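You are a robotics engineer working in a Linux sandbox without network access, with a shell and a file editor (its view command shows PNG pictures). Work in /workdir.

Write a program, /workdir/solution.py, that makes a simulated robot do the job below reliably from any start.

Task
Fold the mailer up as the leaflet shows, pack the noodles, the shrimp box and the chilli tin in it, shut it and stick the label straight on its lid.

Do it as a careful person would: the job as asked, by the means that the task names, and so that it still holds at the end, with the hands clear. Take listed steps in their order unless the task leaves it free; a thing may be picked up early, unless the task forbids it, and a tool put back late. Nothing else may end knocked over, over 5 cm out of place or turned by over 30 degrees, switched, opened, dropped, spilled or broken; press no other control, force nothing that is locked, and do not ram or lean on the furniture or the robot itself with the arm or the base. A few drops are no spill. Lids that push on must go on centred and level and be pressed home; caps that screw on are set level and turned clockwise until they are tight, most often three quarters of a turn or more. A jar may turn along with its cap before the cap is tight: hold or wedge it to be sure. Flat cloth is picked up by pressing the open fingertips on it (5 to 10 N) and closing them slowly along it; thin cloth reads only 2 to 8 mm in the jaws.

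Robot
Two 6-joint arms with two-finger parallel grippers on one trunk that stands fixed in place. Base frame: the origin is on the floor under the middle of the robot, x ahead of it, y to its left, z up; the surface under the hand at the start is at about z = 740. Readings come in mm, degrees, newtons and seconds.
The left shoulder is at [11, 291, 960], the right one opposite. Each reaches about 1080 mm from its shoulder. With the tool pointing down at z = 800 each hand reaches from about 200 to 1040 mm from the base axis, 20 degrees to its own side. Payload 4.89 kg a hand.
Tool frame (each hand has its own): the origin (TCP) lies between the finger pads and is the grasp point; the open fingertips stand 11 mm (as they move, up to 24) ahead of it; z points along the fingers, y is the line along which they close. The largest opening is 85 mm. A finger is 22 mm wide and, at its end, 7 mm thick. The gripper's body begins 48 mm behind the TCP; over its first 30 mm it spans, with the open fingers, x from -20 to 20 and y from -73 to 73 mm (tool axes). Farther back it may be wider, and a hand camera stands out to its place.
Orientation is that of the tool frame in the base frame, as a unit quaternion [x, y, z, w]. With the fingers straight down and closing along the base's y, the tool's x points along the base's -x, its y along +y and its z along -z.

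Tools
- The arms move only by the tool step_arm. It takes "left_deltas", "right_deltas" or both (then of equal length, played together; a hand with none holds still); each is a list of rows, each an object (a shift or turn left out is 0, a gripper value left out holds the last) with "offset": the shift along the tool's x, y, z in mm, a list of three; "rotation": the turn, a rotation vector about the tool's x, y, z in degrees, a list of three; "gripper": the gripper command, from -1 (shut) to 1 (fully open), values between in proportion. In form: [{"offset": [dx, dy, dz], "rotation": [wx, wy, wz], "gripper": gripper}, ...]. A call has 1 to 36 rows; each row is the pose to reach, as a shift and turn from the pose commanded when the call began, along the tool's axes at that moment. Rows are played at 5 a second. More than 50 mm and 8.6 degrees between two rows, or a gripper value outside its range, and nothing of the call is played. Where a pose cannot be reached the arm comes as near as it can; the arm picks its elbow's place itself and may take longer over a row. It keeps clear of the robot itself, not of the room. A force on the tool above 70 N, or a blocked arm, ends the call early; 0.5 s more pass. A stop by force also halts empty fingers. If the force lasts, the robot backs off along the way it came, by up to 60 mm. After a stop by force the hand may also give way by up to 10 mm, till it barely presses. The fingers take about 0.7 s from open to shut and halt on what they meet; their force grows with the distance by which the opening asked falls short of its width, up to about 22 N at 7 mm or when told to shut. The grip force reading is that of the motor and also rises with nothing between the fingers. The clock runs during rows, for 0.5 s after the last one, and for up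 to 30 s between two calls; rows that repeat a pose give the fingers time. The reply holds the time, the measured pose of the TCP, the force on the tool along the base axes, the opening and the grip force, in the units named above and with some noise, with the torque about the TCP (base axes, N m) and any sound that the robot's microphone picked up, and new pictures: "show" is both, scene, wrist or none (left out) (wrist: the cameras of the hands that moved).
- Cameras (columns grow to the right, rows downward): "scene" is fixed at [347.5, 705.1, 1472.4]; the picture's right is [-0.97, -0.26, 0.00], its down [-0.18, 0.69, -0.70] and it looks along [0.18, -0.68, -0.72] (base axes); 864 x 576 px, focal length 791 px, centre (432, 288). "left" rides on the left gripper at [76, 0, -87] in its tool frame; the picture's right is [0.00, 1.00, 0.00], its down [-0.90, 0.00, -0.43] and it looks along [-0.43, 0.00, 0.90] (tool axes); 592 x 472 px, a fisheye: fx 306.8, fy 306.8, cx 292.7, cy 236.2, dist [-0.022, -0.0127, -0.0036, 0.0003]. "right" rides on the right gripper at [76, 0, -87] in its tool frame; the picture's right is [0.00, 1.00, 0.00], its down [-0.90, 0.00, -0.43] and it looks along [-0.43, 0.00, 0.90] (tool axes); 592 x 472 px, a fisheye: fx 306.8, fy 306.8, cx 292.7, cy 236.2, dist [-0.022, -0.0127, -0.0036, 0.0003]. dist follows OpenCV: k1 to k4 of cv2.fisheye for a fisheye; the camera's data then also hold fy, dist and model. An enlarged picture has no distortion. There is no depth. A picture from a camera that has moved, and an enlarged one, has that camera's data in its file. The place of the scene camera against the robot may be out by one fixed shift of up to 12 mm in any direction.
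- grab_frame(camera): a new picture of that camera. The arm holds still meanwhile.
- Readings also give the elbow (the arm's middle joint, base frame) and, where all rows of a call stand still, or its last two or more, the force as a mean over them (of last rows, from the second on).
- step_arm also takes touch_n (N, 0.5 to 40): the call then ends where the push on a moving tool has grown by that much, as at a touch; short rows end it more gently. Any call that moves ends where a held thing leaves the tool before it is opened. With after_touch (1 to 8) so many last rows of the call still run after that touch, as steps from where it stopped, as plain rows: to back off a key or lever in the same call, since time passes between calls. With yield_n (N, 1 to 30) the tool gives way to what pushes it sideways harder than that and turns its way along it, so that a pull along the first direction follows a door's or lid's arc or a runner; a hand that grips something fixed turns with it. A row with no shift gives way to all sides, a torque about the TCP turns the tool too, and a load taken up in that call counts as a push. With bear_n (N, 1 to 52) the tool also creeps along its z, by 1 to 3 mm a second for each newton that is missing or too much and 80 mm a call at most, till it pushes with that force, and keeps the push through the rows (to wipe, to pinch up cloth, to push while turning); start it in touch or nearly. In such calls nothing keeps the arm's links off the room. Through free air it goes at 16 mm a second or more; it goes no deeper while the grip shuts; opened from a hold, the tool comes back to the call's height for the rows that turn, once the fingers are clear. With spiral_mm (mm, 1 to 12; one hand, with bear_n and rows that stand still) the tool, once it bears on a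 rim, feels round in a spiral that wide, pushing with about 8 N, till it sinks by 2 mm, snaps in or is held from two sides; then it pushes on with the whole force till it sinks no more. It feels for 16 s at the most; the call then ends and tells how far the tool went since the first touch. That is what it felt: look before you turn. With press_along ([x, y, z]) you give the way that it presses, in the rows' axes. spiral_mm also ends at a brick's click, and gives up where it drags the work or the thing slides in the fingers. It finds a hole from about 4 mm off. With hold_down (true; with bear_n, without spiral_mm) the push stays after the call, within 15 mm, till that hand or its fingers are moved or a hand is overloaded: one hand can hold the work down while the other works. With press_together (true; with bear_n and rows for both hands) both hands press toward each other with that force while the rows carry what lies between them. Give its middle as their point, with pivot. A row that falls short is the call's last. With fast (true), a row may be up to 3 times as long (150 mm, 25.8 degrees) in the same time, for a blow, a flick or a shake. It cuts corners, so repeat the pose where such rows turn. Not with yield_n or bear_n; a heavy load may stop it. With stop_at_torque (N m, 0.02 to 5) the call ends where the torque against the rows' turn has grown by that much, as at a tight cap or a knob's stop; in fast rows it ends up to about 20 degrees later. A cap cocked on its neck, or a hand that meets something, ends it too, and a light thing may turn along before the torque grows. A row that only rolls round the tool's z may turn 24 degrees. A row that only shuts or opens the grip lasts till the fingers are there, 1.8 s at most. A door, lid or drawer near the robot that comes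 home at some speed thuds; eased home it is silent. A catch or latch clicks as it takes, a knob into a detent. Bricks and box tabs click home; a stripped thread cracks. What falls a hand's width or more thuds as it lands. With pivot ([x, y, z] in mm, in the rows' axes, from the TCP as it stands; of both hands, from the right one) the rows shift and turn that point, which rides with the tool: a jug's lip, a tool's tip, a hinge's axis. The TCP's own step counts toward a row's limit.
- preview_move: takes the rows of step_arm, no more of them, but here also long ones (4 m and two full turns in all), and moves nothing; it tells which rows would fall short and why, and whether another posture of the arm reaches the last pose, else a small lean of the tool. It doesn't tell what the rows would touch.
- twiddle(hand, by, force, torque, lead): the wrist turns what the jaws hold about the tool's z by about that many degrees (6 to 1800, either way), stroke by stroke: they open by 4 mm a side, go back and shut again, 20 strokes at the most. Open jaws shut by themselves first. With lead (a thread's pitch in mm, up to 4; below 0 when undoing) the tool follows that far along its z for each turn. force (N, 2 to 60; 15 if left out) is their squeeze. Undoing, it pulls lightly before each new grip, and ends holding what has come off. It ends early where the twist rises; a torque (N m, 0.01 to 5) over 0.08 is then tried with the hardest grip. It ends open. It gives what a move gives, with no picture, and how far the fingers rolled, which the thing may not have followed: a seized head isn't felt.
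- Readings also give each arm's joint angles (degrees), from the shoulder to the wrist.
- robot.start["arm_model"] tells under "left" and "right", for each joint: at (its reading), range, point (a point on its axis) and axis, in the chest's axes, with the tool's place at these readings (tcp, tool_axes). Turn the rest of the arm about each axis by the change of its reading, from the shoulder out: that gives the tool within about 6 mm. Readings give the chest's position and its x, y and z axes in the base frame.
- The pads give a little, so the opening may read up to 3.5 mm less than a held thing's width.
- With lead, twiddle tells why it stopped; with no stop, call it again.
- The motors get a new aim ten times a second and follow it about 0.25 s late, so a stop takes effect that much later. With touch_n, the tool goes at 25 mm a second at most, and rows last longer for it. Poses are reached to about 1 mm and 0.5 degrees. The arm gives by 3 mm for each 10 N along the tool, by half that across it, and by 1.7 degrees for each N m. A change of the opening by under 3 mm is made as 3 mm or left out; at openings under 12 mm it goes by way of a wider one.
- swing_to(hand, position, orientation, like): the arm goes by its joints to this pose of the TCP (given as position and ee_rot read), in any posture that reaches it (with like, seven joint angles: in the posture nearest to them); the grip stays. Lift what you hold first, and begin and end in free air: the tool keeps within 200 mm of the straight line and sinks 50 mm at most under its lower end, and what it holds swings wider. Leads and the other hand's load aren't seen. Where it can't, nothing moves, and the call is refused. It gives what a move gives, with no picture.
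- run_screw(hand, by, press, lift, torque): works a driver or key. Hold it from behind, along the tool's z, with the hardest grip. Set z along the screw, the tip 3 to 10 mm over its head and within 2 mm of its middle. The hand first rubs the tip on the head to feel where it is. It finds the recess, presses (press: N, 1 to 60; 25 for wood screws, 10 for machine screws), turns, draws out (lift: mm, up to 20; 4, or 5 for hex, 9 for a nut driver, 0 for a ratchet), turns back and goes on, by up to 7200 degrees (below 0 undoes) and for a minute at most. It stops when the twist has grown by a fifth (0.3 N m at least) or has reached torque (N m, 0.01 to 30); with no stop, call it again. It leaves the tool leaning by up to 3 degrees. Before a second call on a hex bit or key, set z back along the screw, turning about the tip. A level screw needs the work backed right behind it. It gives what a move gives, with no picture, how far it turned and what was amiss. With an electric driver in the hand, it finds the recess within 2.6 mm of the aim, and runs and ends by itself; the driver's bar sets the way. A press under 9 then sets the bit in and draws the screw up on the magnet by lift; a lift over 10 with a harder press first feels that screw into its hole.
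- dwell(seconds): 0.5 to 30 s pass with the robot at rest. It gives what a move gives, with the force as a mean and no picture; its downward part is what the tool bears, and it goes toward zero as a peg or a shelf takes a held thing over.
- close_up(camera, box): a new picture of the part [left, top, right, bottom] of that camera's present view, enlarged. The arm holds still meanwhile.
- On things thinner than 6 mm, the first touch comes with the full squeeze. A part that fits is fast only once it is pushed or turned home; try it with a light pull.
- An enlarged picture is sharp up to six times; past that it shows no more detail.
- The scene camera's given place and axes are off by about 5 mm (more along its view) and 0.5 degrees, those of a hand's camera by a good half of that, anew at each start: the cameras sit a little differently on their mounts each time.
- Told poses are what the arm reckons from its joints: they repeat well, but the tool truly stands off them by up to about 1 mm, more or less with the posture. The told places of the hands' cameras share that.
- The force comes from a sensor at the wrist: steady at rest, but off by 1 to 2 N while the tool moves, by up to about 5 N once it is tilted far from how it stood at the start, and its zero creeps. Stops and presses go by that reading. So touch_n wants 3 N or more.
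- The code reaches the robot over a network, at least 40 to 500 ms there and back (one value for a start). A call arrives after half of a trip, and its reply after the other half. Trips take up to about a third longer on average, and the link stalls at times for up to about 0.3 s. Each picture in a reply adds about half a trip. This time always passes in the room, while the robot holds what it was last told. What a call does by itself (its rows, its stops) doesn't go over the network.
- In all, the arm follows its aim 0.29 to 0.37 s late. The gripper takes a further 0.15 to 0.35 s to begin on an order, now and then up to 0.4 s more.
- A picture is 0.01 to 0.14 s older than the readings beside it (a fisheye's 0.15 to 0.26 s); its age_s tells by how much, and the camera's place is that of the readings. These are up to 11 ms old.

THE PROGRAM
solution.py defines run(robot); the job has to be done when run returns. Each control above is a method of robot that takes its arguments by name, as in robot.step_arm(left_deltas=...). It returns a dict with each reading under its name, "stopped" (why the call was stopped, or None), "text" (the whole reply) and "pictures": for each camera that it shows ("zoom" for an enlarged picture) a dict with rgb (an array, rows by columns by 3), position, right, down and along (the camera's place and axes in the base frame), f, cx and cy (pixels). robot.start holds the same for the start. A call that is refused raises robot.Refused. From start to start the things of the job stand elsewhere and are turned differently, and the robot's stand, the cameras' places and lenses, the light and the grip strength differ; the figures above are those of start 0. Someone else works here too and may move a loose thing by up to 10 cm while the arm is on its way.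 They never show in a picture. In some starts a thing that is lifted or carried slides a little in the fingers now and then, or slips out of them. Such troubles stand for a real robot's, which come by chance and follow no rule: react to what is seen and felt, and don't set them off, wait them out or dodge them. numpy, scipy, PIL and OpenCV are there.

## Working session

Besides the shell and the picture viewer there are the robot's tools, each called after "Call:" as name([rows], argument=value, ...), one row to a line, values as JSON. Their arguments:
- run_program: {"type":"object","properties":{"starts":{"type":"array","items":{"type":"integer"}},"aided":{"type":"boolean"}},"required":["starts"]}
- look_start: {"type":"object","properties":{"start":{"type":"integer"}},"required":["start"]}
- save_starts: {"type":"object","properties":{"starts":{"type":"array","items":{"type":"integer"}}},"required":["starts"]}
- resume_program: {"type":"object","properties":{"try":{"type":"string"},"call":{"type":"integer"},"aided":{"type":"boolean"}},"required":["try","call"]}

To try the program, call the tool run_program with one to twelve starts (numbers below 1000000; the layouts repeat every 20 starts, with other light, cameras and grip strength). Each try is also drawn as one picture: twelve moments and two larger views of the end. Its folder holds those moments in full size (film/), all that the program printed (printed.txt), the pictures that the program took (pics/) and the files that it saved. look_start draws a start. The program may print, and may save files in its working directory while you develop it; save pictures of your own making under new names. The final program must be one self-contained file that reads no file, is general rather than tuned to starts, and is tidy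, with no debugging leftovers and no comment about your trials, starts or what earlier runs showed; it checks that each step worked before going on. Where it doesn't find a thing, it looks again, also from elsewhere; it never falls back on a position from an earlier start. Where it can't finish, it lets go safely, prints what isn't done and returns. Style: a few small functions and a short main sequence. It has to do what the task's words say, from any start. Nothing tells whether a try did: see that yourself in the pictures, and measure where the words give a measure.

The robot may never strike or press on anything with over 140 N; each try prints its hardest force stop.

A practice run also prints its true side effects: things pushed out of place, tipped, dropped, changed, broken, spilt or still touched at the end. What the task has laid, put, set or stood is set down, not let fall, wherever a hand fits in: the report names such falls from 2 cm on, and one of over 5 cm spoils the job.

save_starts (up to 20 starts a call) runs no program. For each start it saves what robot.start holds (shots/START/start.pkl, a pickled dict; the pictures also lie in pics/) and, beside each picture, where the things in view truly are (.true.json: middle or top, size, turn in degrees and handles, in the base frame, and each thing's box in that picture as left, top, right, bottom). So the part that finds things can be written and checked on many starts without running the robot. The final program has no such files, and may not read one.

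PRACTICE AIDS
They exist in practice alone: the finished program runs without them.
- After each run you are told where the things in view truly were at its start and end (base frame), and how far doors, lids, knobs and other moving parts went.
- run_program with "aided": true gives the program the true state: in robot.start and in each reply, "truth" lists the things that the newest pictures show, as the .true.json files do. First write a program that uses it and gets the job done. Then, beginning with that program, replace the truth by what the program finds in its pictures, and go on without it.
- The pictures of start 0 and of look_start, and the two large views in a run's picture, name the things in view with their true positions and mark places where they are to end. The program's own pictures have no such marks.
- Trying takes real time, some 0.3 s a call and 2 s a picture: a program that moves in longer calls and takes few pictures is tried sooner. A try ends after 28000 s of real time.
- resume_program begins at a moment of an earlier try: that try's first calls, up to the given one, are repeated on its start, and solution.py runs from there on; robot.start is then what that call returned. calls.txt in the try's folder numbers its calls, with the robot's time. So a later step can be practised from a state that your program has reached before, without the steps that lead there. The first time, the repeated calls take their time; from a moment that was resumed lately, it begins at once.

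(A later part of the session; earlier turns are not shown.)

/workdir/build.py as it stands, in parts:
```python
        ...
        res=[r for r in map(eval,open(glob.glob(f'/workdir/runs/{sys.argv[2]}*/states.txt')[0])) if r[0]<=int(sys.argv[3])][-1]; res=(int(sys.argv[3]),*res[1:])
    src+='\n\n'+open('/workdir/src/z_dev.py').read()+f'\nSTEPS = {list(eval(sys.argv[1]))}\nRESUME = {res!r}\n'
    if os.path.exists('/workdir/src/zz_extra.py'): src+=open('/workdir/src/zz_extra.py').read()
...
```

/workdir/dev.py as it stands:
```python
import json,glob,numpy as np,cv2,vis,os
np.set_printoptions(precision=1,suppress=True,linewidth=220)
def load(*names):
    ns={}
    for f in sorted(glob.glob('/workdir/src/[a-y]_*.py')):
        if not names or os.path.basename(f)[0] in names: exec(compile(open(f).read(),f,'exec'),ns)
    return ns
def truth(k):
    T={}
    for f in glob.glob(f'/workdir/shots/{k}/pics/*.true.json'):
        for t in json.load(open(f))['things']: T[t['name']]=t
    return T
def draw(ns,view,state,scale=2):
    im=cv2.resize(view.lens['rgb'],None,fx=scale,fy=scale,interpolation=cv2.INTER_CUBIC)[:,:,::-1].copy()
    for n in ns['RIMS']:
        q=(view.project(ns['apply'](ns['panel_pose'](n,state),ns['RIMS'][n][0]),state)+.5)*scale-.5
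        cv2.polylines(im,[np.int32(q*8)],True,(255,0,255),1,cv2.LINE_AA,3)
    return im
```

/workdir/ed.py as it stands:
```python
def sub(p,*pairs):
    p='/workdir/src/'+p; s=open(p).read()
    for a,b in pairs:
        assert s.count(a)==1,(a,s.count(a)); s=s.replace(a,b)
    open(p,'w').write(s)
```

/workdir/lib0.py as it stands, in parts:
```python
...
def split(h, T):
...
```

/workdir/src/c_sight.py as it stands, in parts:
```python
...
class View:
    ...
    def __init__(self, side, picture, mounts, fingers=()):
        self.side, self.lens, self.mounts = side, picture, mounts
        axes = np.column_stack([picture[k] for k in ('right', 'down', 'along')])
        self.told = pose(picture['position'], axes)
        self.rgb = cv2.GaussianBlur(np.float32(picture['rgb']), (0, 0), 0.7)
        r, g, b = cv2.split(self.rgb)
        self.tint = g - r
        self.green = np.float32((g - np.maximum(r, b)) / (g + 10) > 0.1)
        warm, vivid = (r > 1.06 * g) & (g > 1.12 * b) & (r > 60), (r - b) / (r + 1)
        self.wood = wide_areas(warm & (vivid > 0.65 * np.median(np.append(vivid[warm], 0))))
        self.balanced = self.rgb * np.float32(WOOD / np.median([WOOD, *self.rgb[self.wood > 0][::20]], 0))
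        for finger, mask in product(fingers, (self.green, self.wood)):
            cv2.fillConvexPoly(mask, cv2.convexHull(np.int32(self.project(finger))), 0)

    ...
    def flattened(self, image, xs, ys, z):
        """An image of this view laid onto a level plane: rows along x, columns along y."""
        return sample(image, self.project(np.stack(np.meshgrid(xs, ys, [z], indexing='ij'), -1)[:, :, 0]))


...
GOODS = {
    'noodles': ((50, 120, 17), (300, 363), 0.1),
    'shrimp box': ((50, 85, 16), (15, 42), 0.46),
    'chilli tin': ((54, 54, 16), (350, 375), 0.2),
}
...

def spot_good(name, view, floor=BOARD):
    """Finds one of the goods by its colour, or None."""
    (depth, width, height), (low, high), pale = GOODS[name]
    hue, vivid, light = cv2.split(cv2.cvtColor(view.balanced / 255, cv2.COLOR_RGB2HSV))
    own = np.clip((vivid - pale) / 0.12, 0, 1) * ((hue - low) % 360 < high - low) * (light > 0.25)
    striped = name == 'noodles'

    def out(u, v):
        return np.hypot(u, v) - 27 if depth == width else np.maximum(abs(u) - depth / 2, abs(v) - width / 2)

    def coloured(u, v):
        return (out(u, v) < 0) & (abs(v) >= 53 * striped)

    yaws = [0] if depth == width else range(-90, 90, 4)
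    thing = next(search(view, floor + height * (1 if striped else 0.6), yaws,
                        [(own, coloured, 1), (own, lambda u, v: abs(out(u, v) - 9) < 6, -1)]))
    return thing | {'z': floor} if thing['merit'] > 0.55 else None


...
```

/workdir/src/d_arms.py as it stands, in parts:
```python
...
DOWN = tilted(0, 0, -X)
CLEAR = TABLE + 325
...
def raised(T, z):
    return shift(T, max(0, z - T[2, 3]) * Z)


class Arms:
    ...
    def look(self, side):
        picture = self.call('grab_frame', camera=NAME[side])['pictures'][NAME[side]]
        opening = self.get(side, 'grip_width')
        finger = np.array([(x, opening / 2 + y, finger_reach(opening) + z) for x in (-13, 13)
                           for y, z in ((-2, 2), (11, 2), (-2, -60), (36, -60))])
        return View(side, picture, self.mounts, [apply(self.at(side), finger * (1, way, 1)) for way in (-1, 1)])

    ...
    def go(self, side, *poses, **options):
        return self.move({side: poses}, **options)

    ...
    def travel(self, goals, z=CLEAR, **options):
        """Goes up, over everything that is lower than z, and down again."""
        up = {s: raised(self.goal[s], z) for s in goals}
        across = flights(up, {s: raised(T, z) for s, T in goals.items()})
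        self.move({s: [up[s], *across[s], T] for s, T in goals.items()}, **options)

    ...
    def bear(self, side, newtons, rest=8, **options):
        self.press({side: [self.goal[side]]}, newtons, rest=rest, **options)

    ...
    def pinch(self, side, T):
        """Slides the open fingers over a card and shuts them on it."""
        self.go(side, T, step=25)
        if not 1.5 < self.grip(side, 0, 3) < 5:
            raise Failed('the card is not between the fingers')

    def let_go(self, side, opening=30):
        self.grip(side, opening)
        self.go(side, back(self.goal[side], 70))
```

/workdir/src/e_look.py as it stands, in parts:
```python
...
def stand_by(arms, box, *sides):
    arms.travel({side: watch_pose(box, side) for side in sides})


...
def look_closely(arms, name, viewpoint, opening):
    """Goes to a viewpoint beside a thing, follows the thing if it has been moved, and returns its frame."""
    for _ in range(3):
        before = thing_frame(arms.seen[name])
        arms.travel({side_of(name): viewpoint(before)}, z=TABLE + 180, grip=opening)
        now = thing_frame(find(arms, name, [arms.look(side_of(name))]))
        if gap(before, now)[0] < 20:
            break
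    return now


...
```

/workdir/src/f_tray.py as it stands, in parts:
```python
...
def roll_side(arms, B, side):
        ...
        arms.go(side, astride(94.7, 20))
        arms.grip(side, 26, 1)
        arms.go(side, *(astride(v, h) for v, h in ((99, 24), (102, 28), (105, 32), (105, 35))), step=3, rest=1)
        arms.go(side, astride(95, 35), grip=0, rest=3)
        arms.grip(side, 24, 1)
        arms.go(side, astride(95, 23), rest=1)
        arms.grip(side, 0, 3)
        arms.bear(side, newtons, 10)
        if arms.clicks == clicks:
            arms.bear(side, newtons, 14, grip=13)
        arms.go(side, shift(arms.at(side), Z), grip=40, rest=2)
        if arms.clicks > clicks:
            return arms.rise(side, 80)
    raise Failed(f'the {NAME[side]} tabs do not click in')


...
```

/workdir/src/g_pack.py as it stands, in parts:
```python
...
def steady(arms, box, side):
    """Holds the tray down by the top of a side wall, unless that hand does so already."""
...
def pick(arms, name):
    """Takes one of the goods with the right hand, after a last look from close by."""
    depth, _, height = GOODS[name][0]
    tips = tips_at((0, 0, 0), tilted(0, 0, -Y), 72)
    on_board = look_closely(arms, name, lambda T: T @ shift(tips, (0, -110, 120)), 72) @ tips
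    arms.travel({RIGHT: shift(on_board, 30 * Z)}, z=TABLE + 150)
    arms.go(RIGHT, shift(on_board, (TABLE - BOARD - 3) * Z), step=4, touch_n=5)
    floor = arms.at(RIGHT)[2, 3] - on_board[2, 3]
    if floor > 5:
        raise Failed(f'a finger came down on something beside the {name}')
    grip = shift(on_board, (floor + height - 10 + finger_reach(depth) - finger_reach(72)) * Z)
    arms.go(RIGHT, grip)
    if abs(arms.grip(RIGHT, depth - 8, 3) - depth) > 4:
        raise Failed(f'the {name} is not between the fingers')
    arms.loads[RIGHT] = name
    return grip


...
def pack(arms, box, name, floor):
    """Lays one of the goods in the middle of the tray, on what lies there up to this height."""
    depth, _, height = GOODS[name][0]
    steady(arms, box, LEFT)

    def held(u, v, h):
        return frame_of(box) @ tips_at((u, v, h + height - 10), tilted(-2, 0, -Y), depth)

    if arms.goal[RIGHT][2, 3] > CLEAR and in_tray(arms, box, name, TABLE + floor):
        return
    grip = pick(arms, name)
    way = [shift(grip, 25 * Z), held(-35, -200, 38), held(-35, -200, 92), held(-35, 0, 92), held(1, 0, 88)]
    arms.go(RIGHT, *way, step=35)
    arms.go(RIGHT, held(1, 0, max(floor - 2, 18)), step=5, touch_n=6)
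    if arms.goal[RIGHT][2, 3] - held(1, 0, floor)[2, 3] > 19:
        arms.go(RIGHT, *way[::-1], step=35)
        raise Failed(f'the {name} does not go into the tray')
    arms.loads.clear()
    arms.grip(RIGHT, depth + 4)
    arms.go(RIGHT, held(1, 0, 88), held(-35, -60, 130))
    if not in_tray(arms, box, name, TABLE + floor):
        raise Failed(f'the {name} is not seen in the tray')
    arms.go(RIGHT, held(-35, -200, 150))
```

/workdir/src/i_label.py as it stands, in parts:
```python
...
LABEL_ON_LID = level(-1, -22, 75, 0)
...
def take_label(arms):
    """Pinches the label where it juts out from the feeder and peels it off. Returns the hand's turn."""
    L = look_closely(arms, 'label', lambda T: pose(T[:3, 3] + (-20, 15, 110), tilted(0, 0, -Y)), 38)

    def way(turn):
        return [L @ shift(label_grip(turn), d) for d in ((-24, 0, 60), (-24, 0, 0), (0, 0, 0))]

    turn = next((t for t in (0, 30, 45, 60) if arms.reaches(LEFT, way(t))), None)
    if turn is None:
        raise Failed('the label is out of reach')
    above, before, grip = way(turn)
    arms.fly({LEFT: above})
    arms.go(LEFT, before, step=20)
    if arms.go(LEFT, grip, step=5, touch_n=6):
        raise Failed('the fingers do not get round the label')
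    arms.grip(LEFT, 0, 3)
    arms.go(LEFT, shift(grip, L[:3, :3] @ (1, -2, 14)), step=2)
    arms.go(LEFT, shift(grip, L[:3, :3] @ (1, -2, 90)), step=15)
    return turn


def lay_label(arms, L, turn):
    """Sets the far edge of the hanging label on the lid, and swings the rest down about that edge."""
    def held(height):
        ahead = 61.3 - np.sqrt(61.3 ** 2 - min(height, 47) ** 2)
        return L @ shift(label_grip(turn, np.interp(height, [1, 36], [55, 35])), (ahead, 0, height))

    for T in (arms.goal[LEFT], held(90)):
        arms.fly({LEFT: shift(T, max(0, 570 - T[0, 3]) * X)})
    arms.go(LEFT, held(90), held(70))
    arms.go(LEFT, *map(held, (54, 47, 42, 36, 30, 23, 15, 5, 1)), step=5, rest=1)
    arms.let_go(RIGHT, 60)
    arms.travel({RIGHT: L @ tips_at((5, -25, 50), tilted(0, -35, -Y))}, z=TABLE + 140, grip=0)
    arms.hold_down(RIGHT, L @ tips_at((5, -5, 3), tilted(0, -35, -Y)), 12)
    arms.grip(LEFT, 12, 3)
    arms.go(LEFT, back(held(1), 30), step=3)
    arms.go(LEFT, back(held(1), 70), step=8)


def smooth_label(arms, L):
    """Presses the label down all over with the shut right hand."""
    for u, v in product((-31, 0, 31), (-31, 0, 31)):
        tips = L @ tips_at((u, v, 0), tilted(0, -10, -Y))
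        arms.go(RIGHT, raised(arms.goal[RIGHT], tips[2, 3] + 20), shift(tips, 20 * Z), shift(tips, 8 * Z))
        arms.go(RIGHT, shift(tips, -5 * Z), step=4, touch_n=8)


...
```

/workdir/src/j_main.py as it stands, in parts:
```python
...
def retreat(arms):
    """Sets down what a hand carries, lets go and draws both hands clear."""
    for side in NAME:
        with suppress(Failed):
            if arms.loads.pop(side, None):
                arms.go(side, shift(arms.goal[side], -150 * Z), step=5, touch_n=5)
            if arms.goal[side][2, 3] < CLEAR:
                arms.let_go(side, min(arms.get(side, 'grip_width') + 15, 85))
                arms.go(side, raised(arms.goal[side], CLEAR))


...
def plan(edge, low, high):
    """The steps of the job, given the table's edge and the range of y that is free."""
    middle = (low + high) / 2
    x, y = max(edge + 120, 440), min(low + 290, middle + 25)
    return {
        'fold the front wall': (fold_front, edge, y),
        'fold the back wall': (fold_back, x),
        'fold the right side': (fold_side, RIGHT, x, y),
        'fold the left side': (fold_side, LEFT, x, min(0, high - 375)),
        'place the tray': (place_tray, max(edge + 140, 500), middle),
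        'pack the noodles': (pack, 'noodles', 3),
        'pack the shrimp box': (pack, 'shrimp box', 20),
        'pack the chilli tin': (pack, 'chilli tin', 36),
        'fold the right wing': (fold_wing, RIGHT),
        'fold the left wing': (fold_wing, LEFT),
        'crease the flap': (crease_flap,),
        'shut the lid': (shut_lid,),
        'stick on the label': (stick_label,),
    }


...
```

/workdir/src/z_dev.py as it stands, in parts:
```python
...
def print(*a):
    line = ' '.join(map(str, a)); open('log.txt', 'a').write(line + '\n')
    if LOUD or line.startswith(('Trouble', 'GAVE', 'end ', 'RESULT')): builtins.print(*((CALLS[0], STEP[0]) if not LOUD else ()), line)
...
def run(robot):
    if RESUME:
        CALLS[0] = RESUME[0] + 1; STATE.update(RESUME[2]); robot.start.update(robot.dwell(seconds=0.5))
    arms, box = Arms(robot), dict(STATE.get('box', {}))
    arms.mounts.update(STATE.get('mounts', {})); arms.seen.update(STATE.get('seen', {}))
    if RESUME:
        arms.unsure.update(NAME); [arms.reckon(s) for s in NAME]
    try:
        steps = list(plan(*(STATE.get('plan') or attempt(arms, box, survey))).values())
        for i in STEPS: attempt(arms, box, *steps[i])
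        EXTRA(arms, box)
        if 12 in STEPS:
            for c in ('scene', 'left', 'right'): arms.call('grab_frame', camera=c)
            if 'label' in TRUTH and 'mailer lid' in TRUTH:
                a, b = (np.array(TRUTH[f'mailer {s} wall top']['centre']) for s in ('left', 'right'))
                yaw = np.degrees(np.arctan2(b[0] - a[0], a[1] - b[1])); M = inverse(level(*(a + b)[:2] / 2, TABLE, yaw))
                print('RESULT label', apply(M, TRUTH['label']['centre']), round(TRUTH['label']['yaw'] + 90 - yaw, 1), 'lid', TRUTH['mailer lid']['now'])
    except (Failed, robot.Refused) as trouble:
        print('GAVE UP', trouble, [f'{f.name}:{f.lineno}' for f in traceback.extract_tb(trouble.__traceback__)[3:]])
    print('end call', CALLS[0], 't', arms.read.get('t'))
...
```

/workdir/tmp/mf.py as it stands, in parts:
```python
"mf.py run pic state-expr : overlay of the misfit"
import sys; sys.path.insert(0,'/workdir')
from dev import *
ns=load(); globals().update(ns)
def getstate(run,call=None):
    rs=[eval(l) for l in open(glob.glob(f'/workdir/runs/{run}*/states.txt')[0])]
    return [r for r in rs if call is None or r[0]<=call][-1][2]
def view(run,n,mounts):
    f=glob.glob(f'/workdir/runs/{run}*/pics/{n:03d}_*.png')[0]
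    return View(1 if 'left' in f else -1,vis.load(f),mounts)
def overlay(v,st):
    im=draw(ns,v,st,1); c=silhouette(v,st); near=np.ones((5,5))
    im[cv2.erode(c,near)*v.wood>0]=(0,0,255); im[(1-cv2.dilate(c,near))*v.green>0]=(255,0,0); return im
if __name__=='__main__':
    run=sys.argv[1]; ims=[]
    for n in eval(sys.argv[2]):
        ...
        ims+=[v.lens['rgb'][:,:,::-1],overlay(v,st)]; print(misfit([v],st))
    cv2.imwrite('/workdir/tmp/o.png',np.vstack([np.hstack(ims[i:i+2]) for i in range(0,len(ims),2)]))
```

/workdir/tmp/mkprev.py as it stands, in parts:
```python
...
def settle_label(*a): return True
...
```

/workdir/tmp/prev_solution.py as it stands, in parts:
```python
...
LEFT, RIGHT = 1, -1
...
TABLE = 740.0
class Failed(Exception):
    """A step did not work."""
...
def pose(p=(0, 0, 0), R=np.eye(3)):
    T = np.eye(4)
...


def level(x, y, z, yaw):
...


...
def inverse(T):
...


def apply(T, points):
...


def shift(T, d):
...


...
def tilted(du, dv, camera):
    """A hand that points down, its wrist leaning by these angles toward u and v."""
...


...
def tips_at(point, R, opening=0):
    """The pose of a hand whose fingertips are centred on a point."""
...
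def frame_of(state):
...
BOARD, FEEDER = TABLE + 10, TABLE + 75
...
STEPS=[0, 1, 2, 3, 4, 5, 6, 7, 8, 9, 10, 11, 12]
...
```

View /workdir/runs/072_start5/film.png

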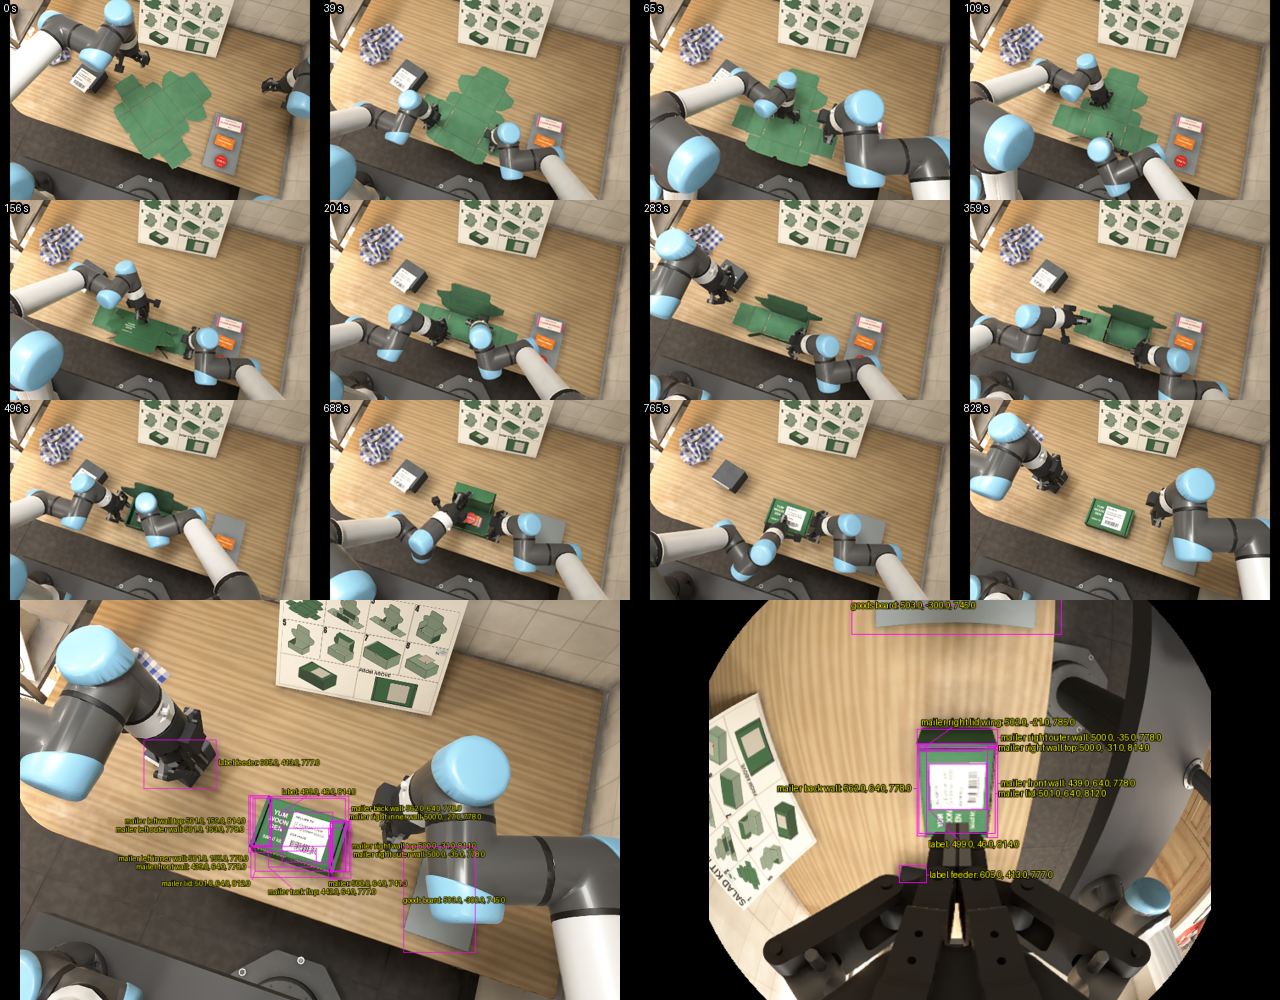

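```bash
cd /workdir && cat > tmp/t13.py <<'E'
import sys; sys.path.insert(0,'/workdir'); sys.path.insert(0,'/workdir/tmp')
from mf import *
def closeviews(run):
    out=[]
    for f in sorted(glob.glob(f'/workdir/runs/{run}/pics/*right.json')):
        p=json.load(open(f))['position']
        if 950<p[2]<1010 and p[1]<-380: out.append(int(os.path.basename(f)[:3]))
    return out
RUNS=[(os.path.basename(d),int(d.split('start')[1])%20) for d in sorted(glob.glob('/workdir/runs/069*')+glob.glob('/workdir/runs/072*'))]
if __name__=='__main__':
  src=open('/workdir/src/c_sight.py').read().replace('> 0.55','> -1'); exec(src,ns); ims=[]
  for run,k in RUNS:
    S=getstate(run); T=truth(k); out=[run]
    for n in closeviews(run):
        v=view(run,n,S['mounts']); c=v.told[:3,3]
        name=min(GOODS,key=lambda g:np.hypot(*(apply(inverse(level(*T[g]['centre'],(T[g]['yaw']+180)%180-90 if g!='chilli tin' else 0)),c)[:2]-(0,-186))))
        r=ns['spot_good'](name,v); t=T[name]['centre']
        out+=[f"{n} {name[:3]} {r['merit']:.2f} [{r['x']-t[0]:.0f} {r['y']-t[1]:.0f}]"]
        if r['merit']<0.65:
            a=v.flattened(v.balanced,t[0]+np.arange(-50,50,.6),t[1]+np.arange(-80,80,.6),766); hue,vivid,light=cv2.split(cv2.cvtColor(a/255,cv2.COLOR_RGB2HSV)); _,(lo,hi),pale=GOODS[name]
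            own=np.clip((vivid-pale)/.12,0,1)*((hue-lo)%360<hi-lo)
            ims.append(np.uint8(np.clip(np.vstack([a[:,:,::-1],np.dstack([own*255]*3)]),0,255)))
    print(*out)
  ims+=[ims[0]*0]*(-len(ims)%5)
  cv2.imwrite('/workdir/tmp/o.png',np.vstack([np.hstack(ims[i:i+5]) for i in range(0,len(ims),5)]))
E
cd tmp && python t13.py
```

```text
069_start0 209 noo 0.61 [-2 1] 236 noo 0.77 [-5 4] 249 shr 0.32 [-1 -8] 266 chi 0.86 [-1 2]
069_start17
069_start6 214 noo 0.81 [1 -1] 227 shr 0.42 [2 -9] 242 chi 0.85 [1 0]
069_start8
072_start11 216 noo 0.59 [-4 -1] 229 shr 0.60 [0 -4] 242 chi 0.88 [0 3]
072_start13 214 noo 0.89 [2 1] 228 shr 0.71 [1 -2] 241 chi 0.86 [-2 2]
072_start17 210 noo 0.59 [1 -1] 223 shr 0.64 [1 -7] 237 chi 0.90 [2 1]
072_start18 214 noo 0.91 [0 -1] 227 shr 0.75 [-1 3] 240 chi 0.86 [-1 4]
072_start5 247 noo 0.52 [-1 3] 265 shr 0.39 [-3 -21] 280 chi 0.86 [-2 4] 303 chi 0.74 [58 -8] 305 shr 0.18 [-24 -231]
072_start8 213 noo 0.74 [1 1] 226 shr 0.53 [1 -5] 241 chi 0.87 [2 2]
```

View /workdir/tmp/o.png

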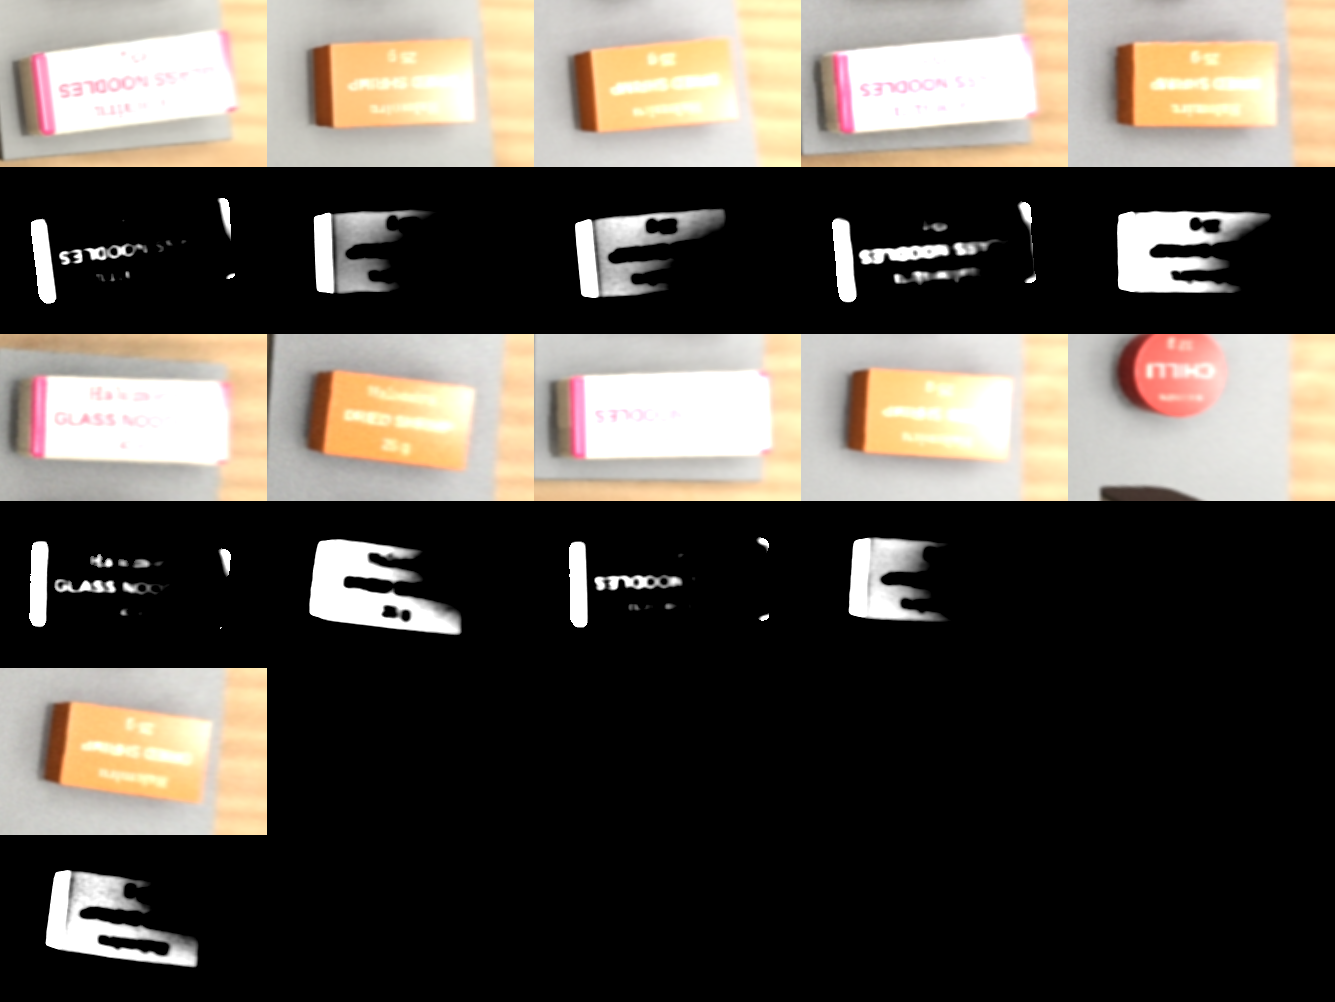

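```bash
cd /workdir && for d in runs/069_start0 runs/069_start6 runs/072_*; do awk '/== stick_label/{p=1} p&&/stop/{print FILENAME, $0}' $d/log.txt | cut -c1-110; done; python - <<'E'
from ed import sub
sub('d_arms.py',("""            raise Failed('the card is not between the fingers')

    def let_go(self, side, opening=30):
""","""            raise Failed('the card is not between the fingers')
        self.loads[side] = 'card'

    def let_go(self, side, opening=30):
        self.loads.pop(side, None)
"""))
sub('f_tray.py',("""        if arms.clicks == clicks:
            arms.bear(side, newtons, 14, grip=13)
""","""        arms.bear(side, newtons, 14, grip=13)
"""))
sub('e_look.py',("viewpoint(before)}, z=TABLE + 180, grip=opening)","viewpoint(*before[:2, 3])}, grip=opening)"))
sub('g_pack.py',("""    \"\"\"Takes one of the goods with the right hand, after a last look from close by.\"\"\"""","""    \"\"\"Takes one of the goods with the right hand, after a last look from the side that has no glare.\"\"\""""),
("""    tips = tips_at((0, 0, 0), tilted(0, 0, -Y), 72)
    on_board = look_closely(arms, name, lambda T: T @ shift(tips, (0, -110, 120)), 72) @ tips
    arms.travel({RIGHT: shift(on_board, 30 * Z)}, z=TABLE + 150)
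""","""    thing = look_closely(arms, name, lambda x, y: pose((x, min(y + 170, -100), CLEAR), DOWN), 72)
    on_board = thing @ tips_at((0, 0, 0), tilted(0, 0, -Y), 72)
    arms.travel({RIGHT: shift(on_board, 30 * Z)})
"""),
("""
    arms.go(RIGHT, held(-35, -200, 150))""",""))
sub('i_label.py',("lambda T: pose(T[:3, 3] + (-20, 15, 110), tilted(0, 0, -Y))","lambda x, y: pose((x - 20, y + 15, FEEDER + 110), tilted(0, 0, -Y))"),
("""    arms.go(LEFT, shift(grip, L[:3, :3] @ (1, -2, 14)), step=2)
""","""    arms.loads[LEFT] = 'label'
    arms.go(LEFT, shift(grip, L[:3, :3] @ (1, -2, 14)), step=2)
"""),
("""    arms.let_go(RIGHT, 60)
""","""    arms.loads.clear()
    arms.let_go(RIGHT, 60)
"""))
s=open('src/i_label.py').read()
s=s[:s.index('def smooth_label')]+'''def label_on_lid(arms, box, side):
    """The label, if a hand's camera sees it at about its place on the lid."""
    L = frame_of(box) @ LABEL_ON_LID
    return settle_label(arms.look(side), {'x': L[0, 3], 'y': L[1, 3], 'z': L[2, 3], 'yaw': box['yaw']})


def put_label(arms, box):
    steady(arms, box, RIGHT)
    if not label_on_lid(arms, box, LEFT):
        lay_label(arms, frame_of(box) @ LABEL_ON_LID, take_label(arms))
    stand_by(arms, box, LEFT)


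def smooth_label(arms, box):
    """Presses the label down all over with the shut right hand, and checks that it lies straight."""
    for u, v in product((-31, 0, 31), (-31, 0, 31)):
        tips = frame_of(box) @ LABEL_ON_LID @ tips_at((u, v, 0), tilted(0, -10, -Y))
        arms.go(RIGHT, raised(arms.goal[RIGHT], tips[2, 3] + 20), shift(tips, 20 * Z), shift(tips, 8 * Z), grip=0)
        arms.go(RIGHT, shift(tips, -5 * Z), step=4, touch_n=8)
    stand_by(arms, box, RIGHT)
    label = label_on_lid(arms, box, RIGHT) or label_on_lid(arms, box, LEFT)
    if not label or abs(label['yaw'] - box['yaw']) > 5:
        raise Failed('the label is not seen straight on the lid')
'''
open('src/i_label.py','w').write(s)
sub('j_main.py',("""        'stick on the label': (stick_label,),""","""        'put the label on': (put_label,),
        'smooth the label': (smooth_label,),"""),
("if arms.loads.pop(side, None):","if arms.loads.pop(side, None) in GOODS:"))
sub('z_dev.py',("if 12 in STEPS","if 13 in STEPS"))
E
python tmp/sel.py 2 592 072_start5:0; python - <<'E'
import cv2,json,glob
print(glob.glob('/workdir/tmp/*leaf*')+glob.glob('/workdir/pics/*')[:5])
E
```

```text
runs/069_start0/log.txt     stop 310 stopped in row 2 (right hand): the held thing left the tool; the commande
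runs/069_start6/log.txt     stop 287 stopped in row 2 (right hand): the held thing left the tool; the commande
runs/072_start11/log.txt     stop 288 stopped in row 2 (right hand): the held thing left the tool; the command
runs/072_start13/log.txt     stop 283 stopped in row 2 (right hand): the held thing left the tool; the command
runs/072_start17/log.txt     stop 283 stopped in row 2 (right hand): the held thing left the tool; the command
runs/072_start18/log.txt     stop 287 stopped in row 2 (right hand): the held thing left the tool; the command
runs/072_start5/log.txt     stop 344 stopped in row 2 (right hand): the held thing left the tool; the commande
runs/072_start8/log.txt     stop 287 stopped in row 2 (right hand): the held thing left the tool; the commande
['/workdir/tmp/leaf.png']
```

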